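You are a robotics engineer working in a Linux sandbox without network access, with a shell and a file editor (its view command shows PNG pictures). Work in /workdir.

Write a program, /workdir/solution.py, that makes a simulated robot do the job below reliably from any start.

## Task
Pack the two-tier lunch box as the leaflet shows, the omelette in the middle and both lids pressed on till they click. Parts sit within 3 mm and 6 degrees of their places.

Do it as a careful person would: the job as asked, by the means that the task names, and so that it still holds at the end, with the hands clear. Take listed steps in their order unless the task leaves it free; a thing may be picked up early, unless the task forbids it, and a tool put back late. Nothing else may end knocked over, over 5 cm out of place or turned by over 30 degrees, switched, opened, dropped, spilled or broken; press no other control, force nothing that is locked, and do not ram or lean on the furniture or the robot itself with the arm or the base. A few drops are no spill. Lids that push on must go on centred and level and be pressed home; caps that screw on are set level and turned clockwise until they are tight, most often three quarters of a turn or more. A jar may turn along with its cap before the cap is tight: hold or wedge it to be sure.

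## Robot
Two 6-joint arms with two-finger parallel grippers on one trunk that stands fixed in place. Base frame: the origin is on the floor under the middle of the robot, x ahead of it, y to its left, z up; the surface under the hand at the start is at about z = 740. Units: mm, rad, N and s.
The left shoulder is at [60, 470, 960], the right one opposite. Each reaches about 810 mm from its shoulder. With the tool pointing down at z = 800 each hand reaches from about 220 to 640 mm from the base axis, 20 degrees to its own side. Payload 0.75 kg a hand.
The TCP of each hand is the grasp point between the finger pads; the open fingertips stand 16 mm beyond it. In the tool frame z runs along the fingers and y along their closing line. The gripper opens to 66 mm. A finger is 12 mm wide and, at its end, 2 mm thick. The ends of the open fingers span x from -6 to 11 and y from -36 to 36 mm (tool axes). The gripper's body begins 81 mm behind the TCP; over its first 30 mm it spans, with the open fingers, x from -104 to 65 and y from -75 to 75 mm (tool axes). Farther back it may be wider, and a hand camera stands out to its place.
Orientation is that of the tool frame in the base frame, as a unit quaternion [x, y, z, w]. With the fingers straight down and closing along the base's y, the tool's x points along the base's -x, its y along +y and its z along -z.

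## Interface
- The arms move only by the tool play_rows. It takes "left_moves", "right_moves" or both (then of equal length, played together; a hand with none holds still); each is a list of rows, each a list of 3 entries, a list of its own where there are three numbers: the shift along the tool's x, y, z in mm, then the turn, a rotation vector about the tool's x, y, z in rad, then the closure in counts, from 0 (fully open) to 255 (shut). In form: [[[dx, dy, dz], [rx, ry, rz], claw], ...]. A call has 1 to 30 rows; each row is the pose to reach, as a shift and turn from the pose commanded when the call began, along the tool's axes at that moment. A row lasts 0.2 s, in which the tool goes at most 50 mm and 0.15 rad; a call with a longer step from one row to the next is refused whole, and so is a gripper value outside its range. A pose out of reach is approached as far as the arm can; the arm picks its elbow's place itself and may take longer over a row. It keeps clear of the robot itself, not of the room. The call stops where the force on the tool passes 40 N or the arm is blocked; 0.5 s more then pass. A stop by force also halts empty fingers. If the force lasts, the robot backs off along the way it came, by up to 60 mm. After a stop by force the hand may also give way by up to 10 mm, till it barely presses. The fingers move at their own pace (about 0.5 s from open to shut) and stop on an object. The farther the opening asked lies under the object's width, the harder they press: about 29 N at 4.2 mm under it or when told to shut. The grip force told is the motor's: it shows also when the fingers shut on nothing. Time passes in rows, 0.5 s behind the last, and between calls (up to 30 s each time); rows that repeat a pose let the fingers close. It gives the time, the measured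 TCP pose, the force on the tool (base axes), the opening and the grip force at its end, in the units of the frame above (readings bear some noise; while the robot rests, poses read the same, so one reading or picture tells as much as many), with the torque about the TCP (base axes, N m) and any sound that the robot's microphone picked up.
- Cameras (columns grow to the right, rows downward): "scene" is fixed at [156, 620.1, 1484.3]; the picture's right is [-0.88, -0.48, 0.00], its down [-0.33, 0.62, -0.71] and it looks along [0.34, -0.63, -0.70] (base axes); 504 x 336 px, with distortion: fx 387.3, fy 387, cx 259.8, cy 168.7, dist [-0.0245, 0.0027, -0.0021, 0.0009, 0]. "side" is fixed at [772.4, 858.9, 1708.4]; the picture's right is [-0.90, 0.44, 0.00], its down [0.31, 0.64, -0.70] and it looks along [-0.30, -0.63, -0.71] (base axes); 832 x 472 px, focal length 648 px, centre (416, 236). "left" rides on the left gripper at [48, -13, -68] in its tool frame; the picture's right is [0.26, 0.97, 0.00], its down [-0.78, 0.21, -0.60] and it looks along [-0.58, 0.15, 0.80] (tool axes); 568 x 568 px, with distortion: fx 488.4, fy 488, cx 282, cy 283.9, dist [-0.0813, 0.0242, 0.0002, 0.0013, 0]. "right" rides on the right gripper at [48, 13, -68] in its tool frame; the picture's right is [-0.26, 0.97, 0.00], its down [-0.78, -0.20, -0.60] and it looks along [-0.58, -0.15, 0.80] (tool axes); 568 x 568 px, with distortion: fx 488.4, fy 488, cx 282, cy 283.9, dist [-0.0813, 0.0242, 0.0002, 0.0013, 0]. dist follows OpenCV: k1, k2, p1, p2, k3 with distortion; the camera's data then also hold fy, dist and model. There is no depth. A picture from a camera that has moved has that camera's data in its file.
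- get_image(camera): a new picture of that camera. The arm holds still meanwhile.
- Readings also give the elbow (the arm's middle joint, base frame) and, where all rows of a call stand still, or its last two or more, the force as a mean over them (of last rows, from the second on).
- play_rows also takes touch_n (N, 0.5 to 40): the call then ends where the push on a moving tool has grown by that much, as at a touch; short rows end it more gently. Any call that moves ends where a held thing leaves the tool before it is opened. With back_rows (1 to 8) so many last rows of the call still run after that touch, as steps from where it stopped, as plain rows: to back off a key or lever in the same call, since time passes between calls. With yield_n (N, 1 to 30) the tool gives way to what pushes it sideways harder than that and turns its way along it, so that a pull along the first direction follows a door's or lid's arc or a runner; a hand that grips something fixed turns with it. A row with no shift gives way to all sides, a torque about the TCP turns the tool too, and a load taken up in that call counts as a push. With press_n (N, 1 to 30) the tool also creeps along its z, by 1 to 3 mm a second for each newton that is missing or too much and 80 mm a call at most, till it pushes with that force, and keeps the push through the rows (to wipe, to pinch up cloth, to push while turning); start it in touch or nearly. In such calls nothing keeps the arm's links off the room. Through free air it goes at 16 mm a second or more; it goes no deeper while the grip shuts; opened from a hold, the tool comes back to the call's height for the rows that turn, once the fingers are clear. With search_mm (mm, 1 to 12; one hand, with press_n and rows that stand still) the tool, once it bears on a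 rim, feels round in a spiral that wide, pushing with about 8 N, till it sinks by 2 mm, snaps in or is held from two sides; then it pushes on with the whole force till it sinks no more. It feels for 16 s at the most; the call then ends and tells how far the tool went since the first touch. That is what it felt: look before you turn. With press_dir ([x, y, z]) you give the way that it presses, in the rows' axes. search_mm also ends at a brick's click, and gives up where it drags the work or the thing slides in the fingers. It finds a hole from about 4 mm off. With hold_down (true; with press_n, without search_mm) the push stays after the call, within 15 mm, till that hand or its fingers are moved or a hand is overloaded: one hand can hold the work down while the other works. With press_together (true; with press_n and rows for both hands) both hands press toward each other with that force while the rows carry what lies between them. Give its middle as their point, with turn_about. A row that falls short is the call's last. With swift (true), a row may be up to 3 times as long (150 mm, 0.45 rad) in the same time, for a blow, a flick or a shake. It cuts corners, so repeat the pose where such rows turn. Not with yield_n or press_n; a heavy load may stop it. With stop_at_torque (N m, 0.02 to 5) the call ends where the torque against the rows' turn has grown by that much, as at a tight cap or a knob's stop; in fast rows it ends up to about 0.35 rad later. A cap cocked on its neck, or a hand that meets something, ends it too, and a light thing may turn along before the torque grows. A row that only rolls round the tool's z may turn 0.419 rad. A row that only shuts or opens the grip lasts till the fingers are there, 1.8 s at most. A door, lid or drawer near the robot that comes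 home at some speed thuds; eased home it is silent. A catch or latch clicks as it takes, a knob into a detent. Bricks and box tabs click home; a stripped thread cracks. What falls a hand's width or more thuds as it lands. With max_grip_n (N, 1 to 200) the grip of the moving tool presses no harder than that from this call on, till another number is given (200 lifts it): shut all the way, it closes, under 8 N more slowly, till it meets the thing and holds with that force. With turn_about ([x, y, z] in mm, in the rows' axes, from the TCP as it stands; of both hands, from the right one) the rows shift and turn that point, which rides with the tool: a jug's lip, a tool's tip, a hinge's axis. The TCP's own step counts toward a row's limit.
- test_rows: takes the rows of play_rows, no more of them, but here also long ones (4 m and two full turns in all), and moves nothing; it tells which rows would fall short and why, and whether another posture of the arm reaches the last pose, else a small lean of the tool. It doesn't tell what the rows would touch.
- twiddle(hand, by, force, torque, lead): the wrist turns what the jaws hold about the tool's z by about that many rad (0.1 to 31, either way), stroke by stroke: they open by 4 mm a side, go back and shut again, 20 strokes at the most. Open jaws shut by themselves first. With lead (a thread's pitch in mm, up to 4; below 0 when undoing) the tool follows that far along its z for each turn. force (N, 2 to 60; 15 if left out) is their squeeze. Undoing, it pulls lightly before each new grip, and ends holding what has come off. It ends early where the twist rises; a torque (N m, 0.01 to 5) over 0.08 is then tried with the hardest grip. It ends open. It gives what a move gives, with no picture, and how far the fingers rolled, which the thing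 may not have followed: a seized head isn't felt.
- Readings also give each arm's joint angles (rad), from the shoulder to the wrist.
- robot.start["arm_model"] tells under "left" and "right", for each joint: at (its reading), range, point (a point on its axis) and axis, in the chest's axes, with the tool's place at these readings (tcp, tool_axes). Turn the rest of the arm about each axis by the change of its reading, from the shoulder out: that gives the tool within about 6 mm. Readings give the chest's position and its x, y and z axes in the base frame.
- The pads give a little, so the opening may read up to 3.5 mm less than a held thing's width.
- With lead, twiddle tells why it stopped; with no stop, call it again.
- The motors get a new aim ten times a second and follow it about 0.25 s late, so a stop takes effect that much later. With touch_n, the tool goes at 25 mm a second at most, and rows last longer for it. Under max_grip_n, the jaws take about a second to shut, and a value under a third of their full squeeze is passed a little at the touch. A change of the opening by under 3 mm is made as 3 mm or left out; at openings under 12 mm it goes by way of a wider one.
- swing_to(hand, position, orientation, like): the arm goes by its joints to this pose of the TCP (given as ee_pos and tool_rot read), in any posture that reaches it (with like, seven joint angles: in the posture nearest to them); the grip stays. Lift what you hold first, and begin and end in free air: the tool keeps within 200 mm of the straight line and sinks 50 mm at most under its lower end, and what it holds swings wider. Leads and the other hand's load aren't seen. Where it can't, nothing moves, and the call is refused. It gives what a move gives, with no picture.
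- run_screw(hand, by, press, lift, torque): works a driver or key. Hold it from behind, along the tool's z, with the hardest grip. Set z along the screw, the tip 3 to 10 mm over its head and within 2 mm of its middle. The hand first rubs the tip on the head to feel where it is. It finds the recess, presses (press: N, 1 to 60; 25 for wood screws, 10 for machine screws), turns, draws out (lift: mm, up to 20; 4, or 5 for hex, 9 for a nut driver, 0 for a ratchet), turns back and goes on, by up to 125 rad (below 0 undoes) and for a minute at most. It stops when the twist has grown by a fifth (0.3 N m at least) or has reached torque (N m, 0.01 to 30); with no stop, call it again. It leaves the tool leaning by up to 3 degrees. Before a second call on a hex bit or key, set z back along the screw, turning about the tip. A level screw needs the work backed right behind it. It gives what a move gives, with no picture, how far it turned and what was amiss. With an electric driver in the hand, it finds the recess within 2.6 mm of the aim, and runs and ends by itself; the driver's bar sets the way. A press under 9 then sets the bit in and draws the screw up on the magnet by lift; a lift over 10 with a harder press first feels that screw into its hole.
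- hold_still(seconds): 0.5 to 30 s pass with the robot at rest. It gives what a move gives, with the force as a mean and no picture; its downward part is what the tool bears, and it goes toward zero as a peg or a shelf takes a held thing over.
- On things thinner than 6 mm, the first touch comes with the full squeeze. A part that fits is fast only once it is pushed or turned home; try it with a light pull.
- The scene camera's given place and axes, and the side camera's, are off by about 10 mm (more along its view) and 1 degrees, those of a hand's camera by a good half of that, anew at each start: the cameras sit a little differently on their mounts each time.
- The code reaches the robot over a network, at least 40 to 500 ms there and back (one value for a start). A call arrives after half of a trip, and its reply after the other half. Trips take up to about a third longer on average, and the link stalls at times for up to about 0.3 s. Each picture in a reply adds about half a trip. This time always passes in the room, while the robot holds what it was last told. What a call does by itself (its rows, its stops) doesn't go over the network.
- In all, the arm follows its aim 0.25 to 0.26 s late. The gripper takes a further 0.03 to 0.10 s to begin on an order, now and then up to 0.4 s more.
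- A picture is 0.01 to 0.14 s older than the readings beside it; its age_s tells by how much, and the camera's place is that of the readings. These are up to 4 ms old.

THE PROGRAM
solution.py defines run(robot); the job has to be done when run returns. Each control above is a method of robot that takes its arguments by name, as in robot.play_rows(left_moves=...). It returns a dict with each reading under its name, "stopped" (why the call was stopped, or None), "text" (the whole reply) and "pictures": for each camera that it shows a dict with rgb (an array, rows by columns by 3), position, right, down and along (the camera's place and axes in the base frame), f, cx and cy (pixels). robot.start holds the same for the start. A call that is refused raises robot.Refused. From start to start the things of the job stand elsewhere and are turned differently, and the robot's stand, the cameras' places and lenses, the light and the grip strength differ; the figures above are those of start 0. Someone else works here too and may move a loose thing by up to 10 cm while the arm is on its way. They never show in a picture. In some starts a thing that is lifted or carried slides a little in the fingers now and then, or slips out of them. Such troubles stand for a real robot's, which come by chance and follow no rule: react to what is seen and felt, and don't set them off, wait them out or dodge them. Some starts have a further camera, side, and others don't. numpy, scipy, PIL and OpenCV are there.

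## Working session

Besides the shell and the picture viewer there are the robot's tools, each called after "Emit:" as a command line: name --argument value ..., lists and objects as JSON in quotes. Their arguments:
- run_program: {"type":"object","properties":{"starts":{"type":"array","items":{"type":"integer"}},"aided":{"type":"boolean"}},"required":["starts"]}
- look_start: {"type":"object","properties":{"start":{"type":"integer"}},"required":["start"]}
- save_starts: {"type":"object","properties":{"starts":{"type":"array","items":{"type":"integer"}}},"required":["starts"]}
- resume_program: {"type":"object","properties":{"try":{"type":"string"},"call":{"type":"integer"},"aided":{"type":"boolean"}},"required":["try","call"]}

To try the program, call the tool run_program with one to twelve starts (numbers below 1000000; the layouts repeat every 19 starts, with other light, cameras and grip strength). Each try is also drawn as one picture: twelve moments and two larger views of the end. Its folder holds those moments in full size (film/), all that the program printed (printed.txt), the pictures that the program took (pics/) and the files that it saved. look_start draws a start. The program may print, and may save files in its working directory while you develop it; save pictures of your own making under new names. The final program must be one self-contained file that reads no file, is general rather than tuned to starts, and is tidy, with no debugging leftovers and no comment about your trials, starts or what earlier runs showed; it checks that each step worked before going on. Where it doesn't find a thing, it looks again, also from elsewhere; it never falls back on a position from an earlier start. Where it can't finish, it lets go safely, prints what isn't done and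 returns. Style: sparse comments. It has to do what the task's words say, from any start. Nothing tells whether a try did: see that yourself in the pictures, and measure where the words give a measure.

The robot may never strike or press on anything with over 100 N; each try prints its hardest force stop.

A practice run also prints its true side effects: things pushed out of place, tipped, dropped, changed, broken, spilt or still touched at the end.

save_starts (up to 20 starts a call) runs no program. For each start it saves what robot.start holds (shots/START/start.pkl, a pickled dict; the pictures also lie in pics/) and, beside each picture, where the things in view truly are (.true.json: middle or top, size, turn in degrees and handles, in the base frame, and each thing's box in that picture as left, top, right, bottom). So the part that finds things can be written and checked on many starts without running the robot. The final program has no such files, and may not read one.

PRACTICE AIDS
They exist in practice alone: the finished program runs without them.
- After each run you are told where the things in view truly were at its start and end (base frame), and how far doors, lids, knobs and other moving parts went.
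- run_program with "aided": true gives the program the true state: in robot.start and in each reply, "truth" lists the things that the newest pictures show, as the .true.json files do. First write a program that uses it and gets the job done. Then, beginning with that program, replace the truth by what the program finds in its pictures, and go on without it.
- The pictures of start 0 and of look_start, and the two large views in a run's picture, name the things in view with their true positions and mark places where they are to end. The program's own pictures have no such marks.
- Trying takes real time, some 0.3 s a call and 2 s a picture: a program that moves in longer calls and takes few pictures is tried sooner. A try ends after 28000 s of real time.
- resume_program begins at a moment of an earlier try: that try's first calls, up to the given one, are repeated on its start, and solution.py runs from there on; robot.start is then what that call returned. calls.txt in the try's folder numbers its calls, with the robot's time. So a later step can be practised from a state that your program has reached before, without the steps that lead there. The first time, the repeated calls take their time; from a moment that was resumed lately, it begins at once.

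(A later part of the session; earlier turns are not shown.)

```bash
cd /workdir && cat src/arm.py src/spot.py src/belief.py src/parts.py
```

```text
FRICTION = np.array([5.0, 13, 7, 2.5, 1, 4.5]) * 1e-3
LEARNING = np.array([0.4, 0.5, 0.35, 0.4, 0.3, 0.4])
STIFFNESS = np.array([43.0, 265, 227, 78, 37, 10]) * 1e3
LOW, HIGH = np.array([-3.0, -1.75, 0.12, -1.3, 0.25, -2.9]), np.array([3.0, 1.19, 2.7, 1.3, 2.1, 2.9])
REACH, STRETCH = 595.0, 601.0


class Trouble(Exception):
    pass


def claw_for(opening):
    return float(np.interp(opening, [0, 13.9, 25.1, 45, 66], [255, 200, 160, 80, 0]))


def raised(T, height):
    return pose([0, 0, height]) @ T


class Arm:
    def __init__(self, robot, belief, side):
        self.robot, self.belief, self.side, self.claw, self.clicks = robot, belief, side, 0.0, 0
        self.index, self.play = belief.grow(ARM_ERRORS), belief.grow(ARM_PLAY)
        self.shoulder = np.array([60.0, -470 * SIGN[side], 960])
        self.read(robot.start)
        self.command, self.bias, self.last_seen = self.reading, np.array([0, 8, -3, 0, 5, 0]) * 1e-3, self.reading
        shot = Shot(robot.start["pictures"][side])
        self.mount, self.mount_score, self.held, self.mate = inv(self.reading) @ shot.given, 0.6, None, None
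        self.find_mount(shot)

    def read(self, reply):
        get = lambda key: np.array(reply[f"{self.side}_{key}"], float)
        self.reading = pose(get("ee_pos"), Rot.from_quat(get("tool_rot")).as_matrix())
        self.q, self.opening, self.force = np.delete(get("joint angles"), 2), float(get("grip_width")), get("contact_force")
        self.rest = inv(fk(self.side, self.q)) @ self.reading

    def chain(self):
        return list(self.index) + list(self.play)

    def frames(self, x):
        """The hidden errors: joint offsets, and misplacements before and after the arm."""
        x = self.belief.x if x is None else x
        e = x[self.index]
        return e[:6], pose(self.shoulder) @ twist(e[6:12]) @ pose(-self.shoulder), twist(e[12:] + x[self.play])

    def at(self, x=None):
        offsets, before, after = self.frames(x)
        return before @ fk(self.side, self.q + offsets) @ self.rest @ after

    def camera(self, x=None):
        return self.at(x) @ self.mount

    def tip(self):
        return apply(self.at(), TIP)

    def span(self, T):
        """The distance from the shoulder to the wrist, for one pose or many."""
        wrist = T[..., :3, 3] - HAND * T[..., :3, 2]
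        return np.linalg.norm(wrist - apply(self.frames(None)[1], self.shoulder), axis=-1)

    def within(self, T):
        """T, drawn toward the shoulder as far as the reach demands."""
        inward = unit((self.shoulder - T[:3, 3]) * [1, 1, 0])
        while self.span(T) > STRETCH and (self.shoulder - T[:3, 3]) @ inward > 200:
            T = pose(inward) @ T
        return T

    def joints(self, T):
        """The joint readings at which the hand truly is at T, or None."""
        offsets, before, after = self.frames(None)
        q = ik(self.side, inv(before) @ T @ inv(after))
        return None if q is None else q - offsets

    def reaches(self, T):
        q = self.joints(T)
        return q is not None and bool((q > LOW).all() and (q < HIGH).all()) and self.span(T) < STRETCH + 1

    def send(self, targets, claws=None, **options):
        """Plays poses given as they would read, in as many calls as it takes."""
        claws = claws or [self.claw] * len(targets)
        for k in range(0, len(targets), 30):
            steps = [untwist(inv(self.command) @ T) for T in targets[k:k + 30]]
            rows = [[d[:3].tolist(), d[3:].tolist(), c] for d, c in zip(steps, claws[k:])]
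            reply = self.robot.play_rows(**{self.side + "_moves": rows}, **options)
            self.read(reply)
            self.mate.read(reply)
            self.command, self.claw = targets[k + len(rows) - 1], rows[-1][2]
            self.clicks += any(line.startswith("heard") and ("snap" in line or "click" in line) for line in reply["text"].split("\n"))
            if reply["stopped"]:
                self.command = self.reading
                raise Trouble(f"the {self.side} arm was stopped: {reply['stopped']}")

    def follow(self, path, pace, push=None):
        """Runs through joint readings at pace mm a row, leading each joint by its friction, and ends with a push in N."""
        rows, q, last = [], self.q, self.command
        for goal in path:
            lead = FRICTION * np.clip((goal - q) / 0.0015, -1, 1) - self.bias
            if push is not None:
                lead += self.give(goal, push)
            d = untwist(inv(fk(self.side, q)) @ fk(self.side, goal))
            n = int(max(np.linalg.norm(d[:3]) / pace, np.abs(goal - q).max() / 0.1, np.linalg.norm(d[3:]) / 0.1)) + 1
            for k in range(0 if pace < 10 else 1, n + 1):
                aim = q + (goal - q) * k / n + lead
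                aim[2] = max(aim[2], CRANK + 0.05)
                T = fk(self.side, aim)
                d = untwist(inv(last) @ T)
                m = int(max(np.linalg.norm(d[:3]) / (48 if push is None else 3), np.linalg.norm(d[3:]) / 0.14)) + 1
                rows += [last @ twist(d * (j + 1) / m) for j in range(m)]
                last = T
            q = goal
        self.send(rows + [last])
        if pace < 10 and push is None:
            self.bias += LEARNING * np.clip(self.q - q, -0.015, 0.015)

    def give(self, q, push):
        """How far the soft joints have to be led for the fingertips to push with this force."""
        tips = np.array([apply(fk(self.side, q + d), TIP) for d in np.vstack([np.zeros(6), np.eye(6) * 1e-4])])
        return (tips[1:] - tips[0]) @ push * 1e4 / STIFFNESS

    def line(self, T, pace=20.0, push=None):
        """Moves the hand straight to T."""
        here = self.at()
        d = untwist(inv(here) @ T)
        n = int(np.linalg.norm(d[:3]) / 20) + 1
        path = [self.joints(self.within(here @ twist(d * (k + 1) / n))) for k in range(n)]
        if any(q is None for q in path):
            raise Trouble("a pose is out of reach")
        self.follow(path, pace, push)

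    def travel(self, T, floor):
        """Goes to T by way of a height at which the fingertips stay above floor."""
        lift = lambda P: self.within(raised(P, max(0, floor - apply(P, TIP)[2])))
        if self.tip()[2] < floor - 8:
            self.line(lift(self.at()))
        goal = self.joints(lift(T))
        if goal is None:
            raise Trouble("a pose is out of reach")
        offsets, before, after = self.frames(None)
        path = np.linspace(self.q, goal, int(np.abs(goal - self.q).max() / 0.3) + 2)[1:]
        self.follow([self.joints(lift(before @ fk(self.side, q + offsets) @ after)) for q in path], 25 if self.held else 40)
        if apply(T, TIP)[2] < floor - 1:
            self.line(T)

    def settle(self, T, points=(TIP,), sideways=0.7, height=1.5, tries=8):
        """Corrects until the given points of the hand's frame are near their places at T."""
        T = self.within(T)
        for k in range(tries + 1):
            miss = apply(self.at(), np.array(points)) - apply(T, np.array(points))
            slack = 1 + 0.1 * k
            if np.linalg.norm(miss[:, :2], axis=1).max() < sideways * slack and np.abs(miss[:, 2]).max() < height * slack:
                break
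            if k < tries:
                self.line(T, 6.0)
        log('    settle', k, miss.round(1).tolist())  #D
        return np.abs(miss).max()

    def grip(self, opening, **options):
        self.send([self.command] * 2, [claw_for(opening)] * 2, **options)

    def shoot(self):
        shot = Shot(self.robot.get_image(camera=self.side)["pictures"][self.side])
        d = untwist(inv(self.last_seen) @ self.reading)
        keep = 0.9 * np.exp(-np.linalg.norm(d[:3]) / 200 - np.linalg.norm(d[3:]))
        self.belief.loosen(self.play, ARM_PLAY * np.sqrt(1 - keep ** 2), keep)
        self.last_seen = self.reading
        if self.mount_score < 0.85 and self.opening > 65 and self.tip()[2] > TABLE + 200:
            self.find_mount(shot)
        hide_fingers(shot, self.mount, self.opening)
        return shot

    def find_mount(self, shot):
        """Finds where the camera truly sits from the fingers in its picture."""
        given = inv(self.reading) @ shot.given
        turn = np.eye(6)
        turn[:3, 3:] = np.cross(np.eye(3), given[:3, 3])
        cov = turn @ np.diag(spread(6, 6, 6, 0.5, 0.5, 0.5) ** 2) @ turn.T
        match = search(shot, inv(given), cov, fingers(self.opening), keep=6)
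        if match.score > self.mount_score:
            self.mount, self.mount_score = inv(match.pose), match.score


PALETTE = {"wood": (0, 0, 0), "red": (-0.05, -0.65, -0.53), "green": (-0.4, -0.03, -0.48), "yellow": (0.1, 0.0, -0.65),
           "white": (0.15, 0.25, 0.38), "black": (-0.9, -0.8, -0.62), "brown": (-0.15, -0.38, -0.55), "blue": (-0.9, -0.5, 0)}
LOOKS = {"rice": ("red", "white"), "inner": ("white", "white"), "upper": ("black", "black"), "lid": ("red", "red"),
         "rack": ("white", "brown"), "bean": ("green", "green"), "omelette": ("yellow", "yellow"), "tomato": ("red", "red"),
         "divider": ("white", "white")}
CELL = 3.0
FIELD = np.stack(np.meshgrid(np.arange(170, 790, CELL), np.arange(-540, 540, CELL), [TABLE], indexing="ij"), -1)[:, :, 0]


def distance(P, T, size):
    """From points to a thing that stands at T; all below its top counts as the thing."""
    Q, radius = apply(inv(T), P), min(size[0] / 2, 8 if size[0] < 100 else 12)
    d = np.abs(Q[..., :2]) - size[:2] / 2 + radius
    side, top = np.linalg.norm(np.maximum(d, 0), axis=-1) + np.minimum(d.max(-1), 0) - radius, Q[..., 2] - size[2]
    return np.where((side > 0) & (top > 0), np.hypot(side, top), np.maximum(side, top))


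def colours(shot, camera, height):
    """Maps from above of a level plane: how well each cell matches each colour, taken relative to the table's."""
    X = apply(inv(camera), FIELD + (height - TABLE) * UP)
    uv = shot.project(X)
    seen, level = shot.sees(uv) & (X[..., 2] > 20), np.log(lookup(shot.rgb, uv) + 10)
    table = seen & (np.abs(FIELD[..., :2] - [440, 50]) < [220, 310]).all(2)
    maps = np.zeros(seen.shape + (len(PALETTE),), np.float32)
    if table.sum() > 300:
        d = level[seen][:, None] - np.median(level[table], 0) - list(PALETTE.values())
        cost = d.var(2) / 0.05 ** 2 + (d.mean(2) / 0.3) ** 2
        like = np.exp(-0.5 * (cost - cost.min(1, keepdims=True)))
        maps[seen] = like / like.sum(1, keepdims=True)
    return dict(zip(PALETTE, maps.transpose(2, 0, 1)))


def spot(shot, camera, body, foot, allowed):
    """Likely poses of a thing that stands at the height foot, by its colours, with their scores."""
    maps = colours(shot, camera, foot + body.size[2] * (0.4 if body.kind == "rack" else 0.8))
    wall, filling = (maps[c] for c in LOOKS[body.kind])
    own = np.maximum(wall, filling)
    if (filling * allowed).sum() * CELL ** 2 < 0.25 * body.size[0] * body.size[1]:
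        return []
    layers = (filling, own, (sum(maps.values()) - own + maps["wood"]) / 2)
    n = int(body.size[0] / 2 / CELL) + 10
    window = np.dstack([*np.mgrid[-n:n + 1, -n:n + 1] * CELL, np.full((2 * n + 1,) * 2, -100)])
    yaws, scores = np.radians(np.arange(0, 90 if body.size[0] < 100 else 180, 6)), []
    for yaw in yaws:
        d = distance(window, pose(R=rz(yaw)), body.size)
        zones = (d < -9, np.abs(d + 4) < 5, np.abs(d - 11) < 5)
        scores.append(sum(cv2.filter2D(layer, -1, np.float32(zone / zone.sum() / 3), borderType=cv2.BORDER_CONSTANT)
                          for layer, zone in zip(layers, zones)))
    best, turn, found = np.max(scores, 0) * allowed, np.argmax(scores, 0), []
    while best.max() > 0.66 and len(found) < 3:
        k = np.unravel_index(best.argmax(), best.shape)
        found.append((best[k], pose([*FIELD[k][:2], foot], rz(yaws[turn[k]]))))
        best[np.linalg.norm(FIELD - FIELD[k], axis=2) < body.size[0] / 2 + 15] = 0
    return found


FINE, ROUGH = (np.diag(s ** 2) for s in (spread(0.08, 0.08, 0.1, 0.08, 0.05, 0.05), spread(0.5, 0.5, 0.5, 1.5, 1.5, 0.5)))
ARM_ERRORS = np.r_[np.radians([1, 1, 1, 2.5, 2.5, 2.5]), spread(5, 5, 2, 0.6, 0.6, 0.1), spread(1, 1, 1.2, 0.4, 0.4, 0.4)]
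ARM_PLAY = spread(0.35, 0.35, 0.4, 0.1, 0.1, 0.08)


def planar(mm, degrees):
    return spread(mm, mm, 0.03, 0.02, 0.02, degrees)


class Belief:
    """A Kalman filter over the arms' hidden errors and the things' poses."""

    def __init__(self):
        self.x, self.P = np.zeros(0), np.zeros((0, 0))

    def grow(self, sigma):
        n = len(sigma)
        self.x, self.P = np.pad(self.x, (0, n)), np.pad(self.P, (0, n))
        index = np.arange(len(self.x) - n, len(self.x))
        self.loosen(index, sigma)
        return index

    def loosen(self, index, sigma, keep=1.0):
        self.x[index] *= keep
        self.P[index] *= keep
        self.P[:, index] *= keep
        self.P[index, index] += np.square(sigma)

    def predict(self, arm, body, x):
        """A thing's pose in a hand camera's frame, and its change with the state."""
        T, D = inv(arm.camera(x)) @ body.at(x), np.zeros((6, len(x)))
        for k in set(arm.chain()) ^ set(body.chain()):
            near = x + 1e-5 * (np.arange(len(x)) == k)
            D[:, k] = untwist(inv(T) @ inv(arm.camera(near)) @ body.at(near)) * 1e5
        return T, D

    def update(self, arm, body, match, noise, gate=25.0):
        """Takes in a match, unless it is too great a surprise."""
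        x, ray = self.x, np.r_[inv(match.pose)[:3, 3] * 0.35 / body.size.max() * (3 if noise is ROUGH else 1) * match.pose[2, 3] / 400, 0, 0, 0]
        for _ in range(4):
            T, D = self.predict(arm, body, x)
            off = untwist(inv(T) @ match.pose)
            miss = off - D @ (self.x - x)
            cov = D @ self.P @ D.T + noise + np.outer(ray, ray)
            post = np.linalg.inv(np.linalg.inv(cov) + match.info)
            step = post @ (match.pull + match.info @ miss)
            gain = self.P @ D.T @ np.linalg.inv(cov)
            x = self.x + gain @ step
            if (np.abs(off) < spread(1, 1, 1, 1, 1, 1)).all():
                break
        log('    chi', body.name, '%.1f' % (step @ np.linalg.solve(cov, step) + (miss - step) @ match.info @ (miss - step)), (miss * [1, 1, 1, 57.3, 57.3, 57.3]).round(1))  #D
        if step @ np.linalg.solve(cov, step) + (miss - step) @ match.info @ (miss - step) > gate:
            return False
        self.x, self.P = x, self.P - gain @ (cov - post) @ gain.T
        self.P = (self.P + self.P.T) / 2
        return True


class Body:
    """A thing whose pose is told from its parent: the room (None), another thing or the hand that holds it."""

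    def __init__(self, belief, name):
        self.belief, self.name, self.kind = belief, name, name.rstrip("12")
        self.shape, self.size = SHAPES[self.kind], np.array(SIZE[self.kind], float)
        self.index, self.merit, self.home = belief.grow(np.ones(6)), 0.0, None
        self.lay(pose([0, 0, TABLE]), 1, 1)

    def put(self, parent, base, sigma, slack=None, pivot=np.eye(4)):
        """Slack is how far it may move unseen; without slack it only moves with its parent."""
        self.parent, self.base, self.slack, self.pivot = parent, base, slack, pivot
        self.belief.loosen(self.index, sigma, 0.0)

    def lay(self, T, mm, degrees):
        self.put(None, pose([*T[:2, 3], TABLE], rz(heading(T))), planar(mm, degrees), planar(2, 2))

    def local(self, x=None):
        return self.base @ self.pivot @ twist((self.belief.x if x is None else x)[self.index]) @ inv(self.pivot)

    def at(self, x=None):
        return self.local(x) if self.parent is None else self.parent.at(x) @ self.local(x)

    def chain(self):
        return list(self.index) + (self.parent.chain() if self.parent else [])

    def mover(self):
        return self.parent.mover() if self.slack is None else self

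    def known(self):
        return self.mover().merit > 0


BOX, TIER, CUP = (172.0, 58.0, 15.4), (165.9, 51.9, 12.5), (44.0, 44.0, 8.0)
CUPS = ("bean", "omelette", "tomato")
SIZE = {"rice": (172, 58, 42), "inner": (172, 58, 18), "upper": (166, 52, 32), "lid": (172, 58, 28),
        "divider": (3, 45, 41), "rack": (74, 68, 22), **{cup: (44, 44, 42) for cup in CUPS}}
PLUG, SLOT, POCKET, RACK_FLOOR = 6.0, 26.85, 21.0, 10.0
TIP = np.array([3.0, 0, 16.0])


def tub(dims, foot, rim, floor, colour, inner):
    wall, height = rim[-1][0], rim[0][1]
    top = [(0, height, colour, LIGHT * 0.7)] + [(*p, NONE, NONE) for p in rim[:-1]] + [(*rim[-1], inner, LIGHT * 0.7)]
    s = Shape().loft(dims, [(*foot, colour, NONE)] + top, (-1, 0))
    s.hollow = prism(dims[0] - 2 * wall, dims[1] - 2 * wall, dims[2] - wall, floor, height)
    return s


def top_lid():
    s = Shape().loft(BOX, [(0, 0, RED, NONE), (0, 24, RED, NONE), (2.4, 28, RED, LIGHT)], (0, 1))
    s.solids.append(prism(167.2, 53.2, 13, 24, 28))
    for (x, side), end in itertools.product(((52.15, -1), (54.0, 1), (57.2, -1), (59.05, 1)), (1, -1)):
        s.line([end * x, -21, 28], [end * x, 21, 28], UP, UP + [0.02 * side * end, 0, 0], NONE, [0, 1.2, -0.6], 3)
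    return s


def divider():
    s = Shape()
    V = np.array([[0, 22.5, 4], [0, 22.5, 37], [0, 18.6, 41], [0, -18.6, 41], [0, -22.5, 37], [0, -22.5, 4]])
    normals = np.cross(unit(np.diff(V, axis=0)), [1, 0, 0])
    for k, (a, b, n) in enumerate(zip(V, V[1:], normals)):
        for face in np.array([[1, 0, 0], [-1, 0, 0]]):
            s.line(a + 1.46 * face, b + 1.46 * face, n, face, WHITE, LIGHT * (n[2] > 0.5), 1.3)
        if k:
            s.line(a - [1.1, 0, 0], a + [1.1, 0, 0], *sorted(normals[k - 1:k + 1], key=lambda v: -v[2]), WHITE, LIGHT, 0.7)
    s.solids.append(np.vstack([np.c_[normals, (normals * V[:-1]).sum(1)], [[1, 0, 0, 1.5], [-1, 0, 0, 1.5], [0, 0, -1, 0]]]))
    return s


def rack():
    brown = RED + YELLOW * 0.5
    s = Shape().loft((73.6, 67.6, 2.4), [(0, 0.9, brown, NONE), (0, 9.2, brown, LIGHT)], (0, 1))
    s.solids += [prism(14, 56, 5, RACK_FLOOR, 22, (x, 0, 0)) for x in (-POCKET, POCKET)]
    return s


def finger_outline(opening, side):
    """Corners of a finger's outline in the tool frame: outer edge, tip, inner edge."""
    V = np.array([[20.9, 29.3, -47], [7.9, 2.4, 16], [7.9, 0, 16], [-1.9, 0, 16], [-24.9, 6.4, -48.5]])
    return (V + [0, opening / 2, 0]) * [1, side, 1]


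def fingers(opening):
    s = Shape()
    for side in (1, -1):
        V = finger_outline(opening, side)
        s.line(V[1], V[1] * 0.5 + V[0] * 0.5, [1, 0, 0.4], [0, side, 0.4], -LIGHT, NONE, 0.7)
        s.line(V[2], V[3], UP, [0, -side, 0], -LIGHT, NONE, 0.4)
        s.line(V[3], V[3] * 0.35 + V[4] * 0.65, [-1, 0, 0.3], [0, -side, 0], -LIGHT, NONE, 0.9)
    return s


def hide_fingers(shot, mount, opening):
    covered = np.zeros(shot.free.shape, np.uint8)
    for side in (1, -1):
        V = apply(inv(mount), finger_outline(opening, side))
        uv = shot.project(np.vstack([np.linspace(a, b, 12) for a, b in zip(V, V[1:])]))
        cv2.fillPoly(covered, [np.rint(np.vstack([uv, [shot.c[0] + side * 900, 1100]])).astype(np.int32)], 1)
    if opening < 35:
        covered[int(shot.project(apply(inv(mount), np.array([-2.0, 0, 16])))[1]) + int(2.5 * opening):] = 1
    shot.free[cv2.dilate(covered, np.ones((9, 9), np.uint8)) > 0] = 0


def hand_corners(opening):
    """Corners of the two fingers and of the gripper's body, each as a lower and an upper rectangle, in the tool frame."""
    slab = lambda xs, ys, z: [[xs[i], ys[j], z] for i, j in ((0, 0), (0, 1), (1, 1), (1, 0))]
    gap = opening / 2
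    finger = np.array([slab((-2.5, 8.5), (gap, gap + 2.5), 16), slab((-37, 30), (gap, gap + 43), -81)])
    return [finger, finger * [1, -1, 1], np.array([slab((-104, 65), (-75, 75), z) for z in (-81, -200)], float)]


def hand_shape(opening):
    s = Shape()
    s.solids = [ConvexHull(V.reshape(-1, 3)).equations * [1, 1, 1, -1] for V in hand_corners(opening)]
    return s


def hand_points(opening):
    *both, body = hand_corners(opening)
    camera = np.array(list(itertools.product((35, 50, 65), (-30, 0, 30), [-66])))
    underside = np.linspace(np.linspace(*body[0, :2], 9), np.linspace(*body[0, :1:-1], 9), 10)
    points = [np.linspace(*np.r_[V.swapaxes(0, 1), (V + np.roll(V, 1, 1)).swapaxes(0, 1) / 2].swapaxes(0, 1), 17) for V in both]
    return np.vstack([P.reshape(-1, 3) for P in points + [camera, underside]])


SHAPES = {"rice": tub(BOX, (0, 2.6), [(2.5, 42)], 34, RED, RED),
          "inner": tub(BOX, (0.1, PLUG), [(1.3, 18), (2.5, 16.6)], 10, WHITE, LIGHT),
          "upper": tub(TIER, (0, 1.4), [(2.55, 31.8)], 4, -LIGHT, LIGHT), "lid": top_lid(), "divider": divider(), "rack": rack(),
          **{cup: tub(CUP, (0.85, 1.8), [(1.5, 42)], 40, colour, LIGHT) for cup, colour in zip(CUPS, (GREEN, YELLOW, RED))}}
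```

```bash
cd /workdir && cat src/kin.py src/vis.py src/dbg.py t_edge.py ev.sh
```

```text
import itertools
from collections import namedtuple
from types import SimpleNamespace

import numpy as np
import cv2
from scipy.spatial import ConvexHull
from scipy.spatial.transform import Rotation as Rot

SIGN = {"left": -1.0, "right": 1.0}
FLANGE = np.array([[0.0, 0, 1], [0, 1, 0], [-1, 0, 0]])
UPPER, CRANK, FORE, HAND = np.hypot(300.0, 60.0), np.arctan2(60.0, 300.0), 300.0, 199.75


def rx(a):
    c, s = np.cos(a), np.sin(a)
    return np.array([[1, 0, 0], [0, c, -s], [0, s, c]])


def ry(a):
    c, s = np.cos(a), np.sin(a)
    return np.array([[c, 0, s], [0, 1, 0], [-s, 0, c]])


def rz(a):
    c, s = np.cos(a), np.sin(a)
    return np.array([[c, -s, 0], [s, c, 0], [0, 0, 1]])


def pose(p=(0, 0, 0), R=None):
    T = np.eye(4)
    T[:3, 3] = p
    if R is not None:
        T[:3, :3] = R
    return T


def inv(T):
    return pose(-T[:3, :3].T @ T[:3, 3], T[:3, :3].T)


def rotvec(R):
    return Rot.from_matrix(R).as_rotvec()


def rotmat(w):
    return Rot.from_rotvec(w).as_matrix()


def twist(d):
    return pose(d[:3], rotmat(d[3:]))


def untwist(T):
    return np.r_[T[:3, 3], rotvec(T[:3, :3])]


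def heading(T):
    return np.arctan2(T[1, 0], T[0, 0])


def unit(v):
    return v / np.linalg.norm(v, axis=-1, keepdims=True)


def apply(T, P):
    return P @ T[:3, :3].T + T[:3, 3]


def spread(*values):
    """Three lengths in mm and three angles in degrees, as mm and radians."""
    return np.r_[values[:3], np.radians(values[3:])]


def fk(h, q):
    s = SIGN[h]
    R = rz(s * q[0]) @ ry(q[1])
    p = np.array([60.0, -470 * s, 960]) + R @ [60, 0, 300]
    R = R @ ry(q[2] - np.pi / 2)
    p = p + R[:, 0] * FORE
    R = R @ rx(s * q[3]) @ ry(q[4]) @ rx(s * q[5])
    return pose(p + R[:, 0] * HAND, R @ FLANGE)


def ik(h, T):
    s = SIGN[h]
    w = T[:3, 3] - HAND * T[:3, 2] - [60.0, -470 * s, 960]
    r, d = np.hypot(w[0], w[1]), np.linalg.norm(w)
    c = (d * d - UPPER ** 2 - FORE ** 2) / (2 * UPPER * FORE)
    if abs(c) > 1:
        return None
    bend, az = np.arccos(c), np.arctan2(w[1], w[0])
    rise = np.arctan2(w[2], r) + np.arctan2(FORE * np.sin(bend), UPPER + FORE * c)
    q1, q2 = np.pi / 2 - CRANK - rise, bend + CRANK
    M = (rz(az) @ ry(q1 + q2 - np.pi / 2)).T @ T[:3, :3] @ FLANGE.T
    return np.array([s * az, q1, q2, s * np.arctan2(M[1, 0], -M[2, 0]), np.arccos(np.clip(M[0, 0], -1, 1)),
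                     s * np.arctan2(M[0, 1], M[0, 2])])


def down(yaw, pitch=0.0, roll=0.0):
    return rz(yaw) @ ry(-pitch) @ rx(roll) @ np.diag([-1.0, 1, -1])


TABLE = 740.0
RED, GREEN, YELLOW = np.array([1.0, -1, 0]), np.array([-1.5, 1.5, 0]), np.array([0.6, 0.4, -1])
LIGHT, WHITE, NONE = np.ones(3) / 3, np.array([-0.6, 0, 1.4]), np.zeros(3)
UP = np.array([0.0, 0, 1])


def lookup(img, uv):
    flat = uv.reshape(-1, 2).astype(np.float32)
    n = len(flat)
    grid = np.zeros((n // 1024 + 1, 1024, 2), np.float32)
    grid.reshape(-1, 2)[:n] = flat
    out = cv2.remap(img, grid, None, cv2.INTER_LINEAR, borderMode=cv2.BORDER_REPLICATE)
    return out.reshape((-1,) + img.shape[2:])[:n].reshape(uv.shape[:-1] + img.shape[2:])


def ring(length, width, radius, step=2.5):
    """Points and outward normals round a rounded rectangle."""
    P, N = [], []
    half = np.array([length, width]) / 2 - radius
    for k, s in enumerate([(1, 1), (-1, 1), (-1, -1), (1, -1)]):
        n = max(2, int(round(radius * np.pi / 2 / step)))
        for a in (k + (np.arange(n) + 0.5) / n) * np.pi / 2:
            N.append([np.cos(a), np.sin(a)])
            P.append(half * s + radius * np.array(N[-1]))
        a, span = (k + 1) * np.pi / 2, 2 * half[k % 2]
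        n = max(1, int(round(span / (step * (1.5 if span > 100 else 1)))))
        for t in (np.arange(n) + 0.5) / n:
            N.append([np.cos(a), np.sin(a)])
            P.append(half * s + radius * np.array(N[-1]) + t * span * np.array([-np.sin(a), np.cos(a)]))
    return np.pad(P, ((0, 0), (0, 1))), np.pad(N, ((0, 0), (0, 1)))


def prism(length, width, radius, z0, z1, centre=(0, 0, 0)):
    """Half spaces (n, d) of a rounded box."""
    a = np.arange(16) * np.pi / 8
    N = np.stack([np.cos(a), np.sin(a), 0 * a], 1)
    d = np.abs(N[:, :2]) @ (np.array([length, width]) / 2 - radius) + radius + N @ centre
    return np.vstack([np.c_[N, d], [[0, 0, 1, z1], [0, 0, -1, -z0]]])


def blocked(solid, eye, P, margin):
    """Whether the sight lines from eye to P pass through a convex solid."""
    room = solid[:, 3] + margin - solid[:, :3] @ eye
    rate = (P - eye) @ solid[:, :3].T
    t = room / np.where(np.abs(rate) < 1e-9, 1e-9, rate)
    return np.where(rate < 0, t, 0).max(1) < np.minimum(np.where(rate >= 0, t, 1).min(1), 1)


class Shape:
    """Edge samples: place, tangent, the two faces' normals, and the colour step at an outline and at a crease."""

    def __init__(self):
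        self.E, self.solids, self.hollow = np.zeros((0, 6, 3)), [], None

    def add(self, P, tangent, n1, n2, outline, crease):
        self.E = np.concatenate([self.E, np.stack(np.broadcast_arrays(P, tangent, n1, n2, outline, crease), 1)])

    def line(self, a, b, n1, n2, outline, crease, step=1.5):
        a, b, n1, n2 = np.array([a, b, n1, n2], float)
        n = max(1, int(np.linalg.norm(b - a) / step))
        self.add(a + (np.arange(n)[:, None] + 0.5) / n * (b - a), unit(b - a), unit(n1), unit(n2), outline, crease)

    def loft(self, dims, profile, last):
        """Rings of (inset, height, outline, crease), from the foot up; the wall lies between the first two."""
        P, N = ring(*dims)
        runs = np.diff([p[:2] for p in profile], axis=0)
        faces = [(0, -1)] + list(unit(runs[:, ::-1])) + [last]
        for k, (inset, z, outline, crease) in enumerate(profile):
            n1, n2 = (f[0] * N + f[1] * UP for f in sorted(faces[k:k + 2], key=lambda f: -f[1]))
            self.add(P - inset * N + z * UP, np.cross(UP, N), n1, n2, outline, crease)
        (inset, z0, outline, _), z1 = profile[0], profile[1][1]
        half = np.array([dims[0] / 2 - dims[2], dims[1] / 2 - dims[2], 0])
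        for a in (np.arange(48) + 0.5) * np.pi / 24:
            n, face = rz(a)[:, 0], [faces[1][0], 0, faces[1][1]]
            corner = np.sign(n) * half + dims[2] * n
            self.line(corner - inset * n + (z0 + 1) * UP, corner + (z1 - 1) * UP, rz(a - np.pi / 48) @ face,
                      rz(a + np.pi / 48) @ face, outline, NONE, 2.5)
        self.solids.append(prism(dims[0] - 2 * inset, dims[1] - 2 * inset, dims[2] - inset, z0, z1))
        return self

    def hides(self, eye, P, margin):
        hidden = np.zeros(len(P), bool)
        for solid in self.solids:
            hidden |= blocked(solid, eye, P, margin)
        if self.hollow is not None and eye[2] > self.hollow[-2, 3]:
            top, walls = self.hollow[-2, 3], self.hollow[:-2]
            mouth = P + (eye - P) * ((top - P[:, 2]) / np.maximum(eye[2] - P[:, 2], 1e-6))[:, None]
            inside = [(Q @ walls[:, :3].T < walls[:, 3] - gap).all(1) for Q, gap in ((P, -1), (mouth, 0.5))]
            hidden &= ~(inside[0] & inside[1] & (P[:, 2] > -self.hollow[-1, 3])) & (P[:, 2] < top + 0.6)
        return hidden


class Shot:
    def __init__(self, pic):
        self.rgb = cv2.GaussianBlur(np.asarray(pic["rgb"], np.float32), (0, 0), 0.7)
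        u, _, vt = np.linalg.svd(np.array([pic["right"], pic["down"], pic["along"]], float).T)
        self.given = pose(pic["position"], u @ vt)
        self.f = np.array([pic["f"], pic.get("fy") or pic["f"]])
        self.c = np.array([pic["cx"], pic["cy"]], float)
        self.dist = np.zeros(5)
        if pic.get("dist") is not None:
            self.dist[:len(pic["dist"])] = pic["dist"][:5]
        self.free = np.zeros(self.rgb.shape[:2], np.float32)
        self.free[3:-3, 3:-3] = 1
        self.slope = None

    def project(self, X):
        z = np.maximum(X[..., 2], 1.0)
        x, y = np.clip(X[..., 0] / z, -1.5, 1.5), np.clip(X[..., 1] / z, -1.5, 1.5)
        k1, k2, p1, p2, k3 = self.dist
        r2 = x * x + y * y
        k = 1 + r2 * (k1 + r2 * (k2 + r2 * k3))
        return np.stack([x * k + 2 * p1 * x * y + p2 * (r2 + 2 * x * x),
                         y * k + 2 * p2 * x * y + p1 * (r2 + 2 * y * y)], -1) * self.f + self.c

    def sees(self, uv):
        return lookup(self.free, uv) > 0.99


Edges = namedtuple("Edges", "uv normal colour rows")
Match = namedtuple("Match", "score count shift pose info pull", defaults=(0.0, 0, np.zeros(6), None, None, None))


def trace(shot, T, shape, others=()):
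    """The visible edge samples of a shape at T in the camera's frame, with their pixel motion per twist of the shape."""
    eye = inv(T)[:3, 3]
    E = shape.E
    ray = unit(E[:, 0] - eye)
    f1, f2 = -(ray * E[:, 2]).sum(1), -(ray * E[:, 3]).sum(1)
    outline = (f1 > 0) != (f2 > 0)
    colour = np.where(outline[:, None], E[:, 4], E[:, 5])
    X = apply(T, E[:, 0])
    uv = shot.project(X)
    i = np.flatnonzero((outline | (np.minimum(f1, f2) > 0.08)) & colour.any(1) & (X[:, 2] > 15) & shot.sees(uv)
                       & (np.abs((ray * E[:, 1]).sum(1)) < 0.97))
    i = i[~shape.hides(eye, E[i, 0], -0.5)]
    for back, other in others:
        i = i[~other.hides(back[:3, 3], apply(back, X[i]), 0.8)]
    E, X, uv = E[i], X[i], uv[i]
    m = unit(np.cross(ray[i], E[:, 1]))
    m *= np.sign((m * np.where(outline[i, None], E[:, 3] + E[:, 2], E[:, 3] - E[:, 2])).sum(1))[:, None]
    normal = unit(shot.project(X + E[:, 1] @ T[:3, :3].T * 0.1) - uv + 1e-12)[:, ::-1] * [1, -1]
    gain = ((shot.project(X + m @ T[:3, :3].T * 0.1) - uv) * normal).sum(1)[:, None] * 10
    g = m * np.abs(gain)
    return Edges(uv, normal * np.sign(gain), colour[i], np.c_[g, np.cross(E[:, 0], g)])


def strength(drop):
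    drop = np.maximum(drop, 0) ** 2
    return drop / (drop + 0.035 ** 2)


def steps(shot, edges, reach, count=3):
    """Offsets and strengths of the clearest colour steps along each normal."""
    uv, normal, colour, _ = edges
    d = np.arange(-reach - 1.5, reach + 2, 1.0)
    at = uv[:, None] + d[:, None] * normal[:, None]
    side = normal[:, None, ::-1] * [1.2, -1.2]
    rgb = (lookup(shot.rgb, at) + lookup(shot.rgb, at + side) + lookup(shot.rgb, at - side)) / 3
    level = (np.log(rgb + 10) * colour[:, None]).sum(2)
    drop = level[:, :-1] - level[:, 1:]
    a, b, c = drop[:, :-2], drop[:, 1:-1], drop[:, 2:]
    power = np.where((b >= a) & (b > c), b, 0) * shot.sees((at[:, 1:-2] + at[:, 2:-1]) / 2)
    k = np.argsort(-power, 1)[:, :count]
    rows = np.arange(len(uv))[:, None]
    # The step is placed on plain pixel values, where blur doesn't pull it to the dark side.
    axis = rgb[rows, np.minimum(k + 4, len(d) - 1)] - rgb[rows, np.maximum(k - 1, 0)]
    slope = (np.diff(rgb, axis=1)[rows[..., None], np.clip(k[..., None] + np.arange(-1, 4), 0, len(d) - 2)]
             * axis[:, :, None]).sum(3)
    j = 1 + slope[..., 1:4].argmax(2)[..., None]
    a, b, c = (np.take_along_axis(slope, j + o, 2)[..., 0] for o in (-1, 0, 1))
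    shift = np.clip((a - c) / np.minimum(2 * (a - 2 * b + c), -1e-6), -0.6, 0.6)
    return k - reach + j[..., 0] - 2 + shift, strength(power[rows, k])


def fit(shot, T, cov, shape, others, shift, widths=(5, 3, 1.8, 1.1, 0.8)):
    """Pulls a shape from T and a first twist onto the picture's edges, with a narrowing window."""
    info = np.linalg.inv(cov)
    for width in widths:
        at = T @ twist(shift)
        edges = trace(shot, at, shape, others)
        if len(edges.uv) < 8:
            return Match()
        D, S = steps(shot, edges, int(2.5 * width + 1.5))
        J, step = edges.rows @ np.kron(np.diag([1, 0]), rotmat(-shift[3:])) + edges.rows * [0, 0, 0, 1, 1, 1], np.zeros(6)
        for _ in range(6):
            like = S * np.exp(-0.5 * ((D - (J @ step)[:, None]) / width) ** 2)
            w = like / (like.sum(1, keepdims=True) + 0.15) / (6 * width ** 2)
            H = (J * w.sum(1)[:, None]).T @ J + info
            step = np.linalg.solve(H, J.T @ (w * D).sum(1) - info @ shift)
        shift = shift + step
    support = (S * np.exp(-0.5 * ((D - (J @ step)[:, None]) / 1.2) ** 2)).max(1)
    return Match(support.mean(), len(support), shift, T @ twist(shift), H - info, info @ shift)


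def sweep(shot, edges, shifts):
    """Scores picture shifts of a shape's edges."""
    if shot.slope is None:
        level = cv2.GaussianBlur(np.log(shot.rgb + 10), (0, 0), 2.0)
        shot.slope = np.concatenate([cv2.Sobel(level, -1, 1, 0), cv2.Sobel(level, -1, 0, 1)], 2) * shot.free[..., None] / -6
    k = np.linspace(0, len(edges.uv) - 1, min(120, len(edges.uv))).astype(int)
    at = np.rint(edges.uv[k, None] + shifts).astype(int)
    slope = shot.slope[at[..., 1].clip(0, shot.rgb.shape[0] - 1), at[..., 0].clip(0, shot.rgb.shape[1] - 1)]
    across, along = ((slope @ (n[:, :, None] * edges.colour[k, None]).reshape(-1, 6, 1).astype(np.float32))[..., 0]
                     for n in (edges.normal[k], edges.normal[k, ::-1] * [1, -1]))
    return strength(across - np.abs(along)).mean(0)


def search(shot, T, cov, shape, others=(), keep=4):
    """The best fit within the spread cov about T: picture shifts and the two next largest motions are tried out."""
    edges, info, root = trace(shot, T, shape, others), np.linalg.inv(cov), np.linalg.cholesky(cov)
    n = len(edges.uv)
    if n < 12:
        return Match()
    motion = edges.rows @ root
    slide = np.linalg.solve(edges.normal.T @ edges.normal + 0.02 * n * np.eye(2), edges.normal.T @ motion)
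    _, size, modes = np.linalg.svd((motion - edges.normal @ slide) / np.sqrt(n), full_matrices=False)
    counts = np.minimum(size[:2] * 2.5 / 3, [6, 2]).astype(int)
    grids = [np.arange(-c, c + 1) * 2.5 / (c + 0.5) for c in counts]
    reach = int(min(np.linalg.norm(slide, 2), 40))
    shifts = 3.0 * np.stack(np.mgrid[-reach:reach + 1, -reach:reach + 1], -1).reshape(-1, 2)
    cost = (shifts @ np.linalg.inv(slide @ slide.T + 4 * np.eye(2)) * shifts).sum(1)
    shifts, cost, trials = shifts[cost < 12], cost[cost < 12], []
    for a, b in itertools.product(*grids):
        z = a * modes[0] + b * modes[1]
        guess = root @ (z - np.linalg.pinv(slide) @ slide @ z) if reach else root @ z
        edges = trace(shot, T @ twist(guess), shape, others)
        if len(edges.uv) < 12:
            continue
        scores, J = sweep(shot, edges, shifts) - 0.002 * (cost + a * a + b * b), edges.rows
        for _ in range(2):
            k = scores.argmax()
            trials.append((scores[k], guess + np.linalg.solve(J.T @ J / 50 + info, J.T @ (edges.normal @ shifts[k]) / 50)))
            scores = np.where(np.linalg.norm(shifts - shifts[k], axis=1) > 8, scores, -1)
    starts = [np.zeros(6)] + [guess for score, guess in sorted(trials, key=lambda t: -t[0])[:keep] if score > 0 and reach > 1]
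    merit = lambda m: m.score * m.count / (m.count + 20) - 0.003 * (m.shift @ info @ m.shift)
    best = max((fit(shot, T, cov, shape, others, guess) for guess in starts), key=merit)
    # A rim's two edges are easily mixed up, so neighbouring fits get their chance.
    _, size, modes = np.linalg.svd(motion / np.sqrt(n), full_matrices=False)
    for k, sign in itertools.product(np.flatnonzero(size > 0.8)[:4], (1, -1)):
        if 0.3 < best.score < 0.78:
            nudge = root @ modes[k] * sign * min(4 / size[k], 3)
            best = max(best, fit(shot, T, cov, shape, others, best.shift + nudge, (2.5, 1.5, 1.1, 0.8)), key=merit)
    return best


import pickle, traceback
TNAMES={'rice tier':'rice','upper tier':'upper','inner lid':'inner','lunch box lid':'lid','bean cup':'bean','omelette cup':'omelette','tomato cup':'tomato','divider':'divider','divider rack':'rack'}
np.set_printoptions(precision=1,suppress=True,linewidth=200)
LOGF=open('log.txt','w'); CALLS=[]; VIEWS=[]; TAP=[]
def log(*a):
    if a[0].strip()!='chi' or float(a[2])>25: print(f'[{len(CALLS)}]',*a,file=LOGF,flush=True)
def fmt(T): return untwist(T)*[1,1,1,57.3,57.3,57.3]
def state(a,tag,T=None):
    log('  ',tag,'z %.1f'%a.tip()[2],'err',None if T is None else np.r_[a.tip()-apply(T,TIP),57.3*rotvec(a.at()[:3,:3]@T[:3,:3].T)],'F',a.force,'open',a.opening)
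class Tap:
    def __init__(s,robot): s.robot=robot; s.start=robot.start; s.Refused=robot.Refused; TAP.append(s)
    def __getattr__(s,name):
        def call(**kw):
            r=getattr(s.robot,name)(**kw); s.last=r
            CALLS.append((name,kw,{k:v if k!='pictures' else {c:{**p,'rgb':cv2.imencode('.png',p['rgb'])[1]} for c,p in v.items()} for k,v in r.items()}))
            extra=[l for l in r['text'].split('\n') if not l.startswith(('left','right','chest','clock','truth'))]
            if name!='get_image' and (extra or r['stopped']): log('   >>',r['stopped'],extra)
            return r
        return call
def overlay(w,arm,shot,tag):
    im=(255*(shot.rgb[...,::-1]/255)**.7).astype(np.uint8).copy(); sc=w.scene()
    for b in sc:
        e=trace(shot,inv(arm.camera())@b.at(),b.shape,w.blockers(arm,b,sc))
        if not len(e.uv): continue
        d,s=steps(shot,e,3); s=(s*np.exp(-.5*(d/1.2)**2)).max(1)
        for u,s in zip(e.uv,s): cv2.circle(im,tuple((u*16).round().astype(int)),12,(255,255,0) if s>.4 else (255,0,255),-1,cv2.LINE_AA,4)
    cv2.putText(im,f'{len(CALLS)} {arm.side} {tag}',(4,560),0,.55,(0,255,255),1,cv2.LINE_AA)
    cv2.imwrite(f'ov_{len(CALLS):04d}.jpg',im)
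def debug_look(w,arm,shot,scores,wanted):
    txt=' '.join(f"{b.name}{'*'*(b in wanted)}:{'-' if s is None else '%.2f'%s}" for b,s in scores.items() if s is not None or b in wanted)
    tr=''
    for t in TAP[0].last.get('truth') or []:
        for b in wanted:
            if TNAMES.get(t['name'])==b.kind:
                c=apply(b.at(),b.size*[0,0,.5])
                if b.kind!='divider' or np.linalg.norm(c-t['centre'])<25: tr+=f" | {b.name} true {t['centre']} {t['yaw']} tilt {t.get('tilt')} d {c-t['centre']}"
    log('look',arm.side,txt,tr); overlay(w,arm,shot,txt[:50])
    VIEWS.append((len(CALLS),arm.side,arm.camera(),arm.mount,arm.opening,{b.name:T for b,T in w.scene().items()},arm.mate.at(),arm.mate.opening))
_run=run
def run(robot):
    try: _run(Tap(robot))
    except Exception: log(traceback.format_exc()); print(traceback.format_exc()[-200:])
    pickle.dump((robot.start,CALLS,VIEWS),open('calls.pkl','wb'))
exec(open('replay.py').read())
def oddness(shot,camera):
    X=apply(inv(camera),FIELD); uv=shot.project(X); seen,level=shot.sees(uv)&(X[...,2]>20),np.log(lookup(shot.rgb,uv)+10)
    table=seen&(np.abs(FIELD[...,:2]-[490,50])<[170,310]).all(2)
    d=level-np.median(level[table],0)
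    return np.exp(-.5*(d.var(2)/.03**2+(d.mean(2)/.3)**2))*seen,seen
ims=[]
for s in range(38,46):
    start,calls,views=load(f'010_start{s}'); wood=0; seen=0
    for (n,side,cam,mount,op,*_) in views[:8]:
        shot=Shot(decode(calls[n-1][2])['pictures'][side]); hide_fingers(shot,mount,op)
        a,b=oddness(shot,cam); wood=wood+a; seen=seen+b
    share=wood/np.maximum(seen,1); mid=np.abs(FIELD[0,:,1])<220
    prof=np.percentile(share[:,mid],60,axis=1); col=np.percentile(share[60:150],70,axis=0)
    print(s,' '.join('%d'%(v*9.99) for v in prof[:90:2]),'|',''.join('%d'%(v*9.99) for v in col[::4]))
    ims.append((share*255).astype(np.uint8)[::-1,::-1,None].repeat(3,2))
mont(ims,'v/a.png',4)
# ev.sh run : events
grep -E "fetch|aside|tow |TROUBLE|heard|>> |new |gaps end|Error" runs/$1/log.txt | awk -F'[][]' '$2>18' | sed -E 's/TROUBLE the (left|right) arm was stopped.*/TROUBLE stop/; s/; the commanded.*measured one//; s/ [0-9]+\.[0-9]{5,}.*//; s/gaps end ([0-9]).*/try\1/; s/ +/ /g' | cut -c1-110 | tr '\n' ';'; echo
```

```bash
cd /workdir && export OMP_NUM_THREADS=1 OPENBLAS_NUM_THREADS=1 && sh mk.sh src/dbg.py && cat replay.py && cat calls.py && cat zoom.py && cat t_plan.py && python t_edge.py
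```

```text
exec(open('dev.py').read())
log=lambda *a:None
debug_look=lambda *a:None
def load(run):
    start,calls,views=pickle.load(open(f'runs/{run}/calls.pkl','rb'))
    return start,calls,views
def decode(r):
    return {**r,'pictures':{c:{**p,'rgb':cv2.imdecode(p['rgb'],1)} for c,p in r['pictures'].items()}}
class Replay:
    def __init__(s,start): s.start=start; s.next=None
    def get_image(s,camera): return s.next
def all_truth(start,calls):
    TP=truth_poses(start.get('truth') or [])
    for n,kw,r in calls:
        if r.get('truth'):
            for k,T in truth_poses(r['truth']).items(): TP.setdefault(k,T)
    return TP
def pictures(w,calls):
    for i,(n,kw,r) in enumerate(calls):
        for a in w.arms:
            if a.side+"_ee_pos" in r: a.read(r)
        if n=='get_image' and kw['camera'] in SIGN:
            w.arms[0].robot.next=decode(r); yield i,w.arms[kw['camera']=='right']
import sys,pickle,numpy as np
start,calls,views=pickle.load(open(f'runs/{sys.argv[1]}/calls.pkl','rb'))
names=sys.argv[4:] 
for i in range(int(sys.argv[2]),min(int(sys.argv[3]),len(calls))+1):
    n,kw,r=calls[i-1]
    if n=='get_image': print(i,'img',kw['camera'],[(t['name'][:5],t['centre'],t['foot_top_z'],t.get('tilt')) for t in r.get('truth',[]) if any(k in t['name'] for k in names)]); continue
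    h='left' if 'left_moves' in kw else 'right'; rows=kw[h+'_moves']
    print(i,h[0],len(rows),'claw %.0f'%rows[-1][2],'t',r['clock'],'z',r[h+'_ee_pos'][2],'F',r[h+'_contact_force'],'w',r[h+'_grip_width'],[l for l in r['text'].split('\n') if not l.startswith(('left','right','chest','clock','truth'))])
exec(open('replay.py').read())
run=sys.argv[1]; start,calls,views=load(run); ims=[]; name=sys.argv[2]; scale=float(sys.argv[3]); half=int(sys.argv[4])
for n in map(int,sys.argv[5:]):
    _,side,cam,mount,op,P,mate,mop=next(v for v in views if v[0]==n)
    shot=Shot(decode(calls[n-1][2])['pictures'][side]); hide_fingers(shot,mount,op)
    sh=lambda k:SHAPES[k.rstrip('12')]
    items=[(inv(cam)@T,sh(k),[(inv(T2)@cam,sh(k2)) for k2,T2 in P.items() if k2!=k]+[(inv(mate)@cam,hand_shape(mop))]) for k,T in P.items()]
    im=draw(shot,items,scale); c=shot.project(apply(inv(cam)@P[name],np.array([0,0,SIZE[name.rstrip('12')][2]*.7])))*scale
    im=cv2.getRectSubPix(im,(2*half,2*half),tuple(map(float,c))); cv2.putText(im,str(n),(5,20),0,.7,(0,255,255),2); ims.append(im)
mont(ims,'v/a.png',min(len(ims),3 if half<300 else 2))
exec(open('replay.py').read()); exec(open('src/plan.py').read())
def shot_truth(i):
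    TP={}
    for c in ('side','scene','left','right'):
        f=f'shots/{i}/pics/000_{c}.true.json'
        if os.path.exists(f):
            for n,T in truth_poses(json.load(open(f))['things']).items(): TP.setdefault(n,T)
    return TP
def desc(m):
    G=m.grasp; return f"{m.arm.side[0]}{np.degrees(np.arccos(-G[2,2])):.0f}/{np.linalg.norm(apply(G,TIP)[:2]):.0f}"
def simulate(w,TP):
    for n,T in TP.items():
        if not n.startswith('div'): w.things[n].lay(T,1,1); w.things[n].merit=1
    t=w.things; scene=w.scene(); arms=w.arms; out=[]
    site,block=choose_site(t['rice'],{b:T for b,T in scene.items() if b.parent is None},60); stay=site is None
    if stay: site=scene[t['rice']]
    out.append(f'site {site[:2,3].round()} {np.degrees(heading(site)):.0f}')
    def aside(b,goal,keep):
        tow=not picks(arms,b,scene,40)
        m=tows(arms,b,scene) if tow else stage(arms,b,goal,scene,keep)
        out.append(f'[{"TOW " * tow}{b.name[:3]}:{desc(m) if m else "FAIL"}{(m.goal-scene[b])[:2,3].round() if tow and m else ""}]')
        if m: scene[b]=m.goal
        return m
    def bring(b,goal,lean=20):
        for k in range(4):
            m=route(picks(arms,b,scene,lean),b,goal,scene)
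            if m: out.append(f'{b.name[:3]}:{desc(m)}'); scene[b]=m.goal; return
            if not aside(b,goal,{}): scene[b]=goal; return
    for b in block: aside(b,raised(site,50),{Body(Belief(),'rice'):site})
    if not stay: bring(t['rice'],site,40)
    for n,p in (('inner',[0,0,36]),('upper',[0,0,46]),('divider1',[SLOT,0,50]),('divider2',[-SLOT,0,50]),('bean',[2*SLOT,0,50]),('omelette',[0,0,50]),('tomato',[-2*SLOT,0,50]),('lid',[0,0,71])):
        bring(t[n],site@pose(p))
    return ' '.join(out)
if __name__=='__main__' and len(sys.argv)==1:
  for i in range(19):
    w=World(Replay(pickle.load(open(f'shots/{i}/start.pkl','rb')))); t0=time.time()
    print(i,simulate(w,shot_truth(i)),'%.1fs'%(time.time()-t0))
38 0 0 0 0 0 0 0 0 0 0 0 7 7 6 7 7 8 8 8 8 8 7 8 8 8 8 9 8 8 9 8 8 9 8 8 8 9 9 8 9 9 9 9 9 9 | 000000000000000000009999999999999999877997777899999854445899999998888889999999999998777500
39 0 0 0 2 5 6 8 9 9 8 8 8 8 9 8 8 8 8 9 9 8 9 9 8 8 9 9 9 9 9 9 9 9 9 8 7 7 7 6 6 6 6 6 7 7 | 000000000009999998999999999997655689988777789999999887778999977788999999987678999888600000
40 0 0 0 0 0 0 0 0 0 0 0 0 0 0 0 0 0 0 0 0 0 0 0 0 0 1 4 5 9 8 8 8 9 8 8 8 8 8 8 8 8 8 8 8 8 | 000000000000000055766654468899988876567899999999999998888888899999999999999999999986000000
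41 0 0 0 0 0 0 0 0 0 0 0 0 0 0 0 0 0 0 0 0 5 9 8 9 9 8 9 9 9 9 9 9 9 8 9 9 9 9 9 8 9 8 8 8 9 | 000000000000000999988889999999999999998899864458999988888899999899999999999999888632000000
42 0 0 0 0 0 0 0 0 0 0 0 0 0 0 0 0 0 0 1 7 8 8 8 9 8 9 9 9 9 9 9 9 8 8 8 8 8 8 8 8 8 9 9 9 9 | 000000000000000899999999999999998998888888888899999999999888899999999999999999885000000000
43 0 0 0 0 0 0 0 0 0 0 0 0 0 0 0 0 0 0 0 4 9 9 9 8 8 9 8 8 8 8 8 8 8 8 8 8 8 8 7 8 8 8 8 7 7 | 000000000000000000000000000077777788887666667567788876789999998888889999999999999999999800
44 0 0 0 0 0 0 0 0 0 0 0 0 8 8 9 9 8 8 9 9 8 8 9 8 7 8 8 8 8 8 8 9 9 9 9 9 9 9 8 9 9 9 9 9 9 | 000000000000000000007999999999999999999998865699999999999999888999999998888889998888800000
45 0 0 0 0 0 0 0 0 0 0 0 0 9 8 9 9 9 9 9 9 9 9 8 9 8 8 9 9 9 9 9 9 9 9 9 9 9 9 9 9 9 8 7 7 5 | 000000000000000000000000999999999999999999999999984003458998765599999999999999999982300000
```

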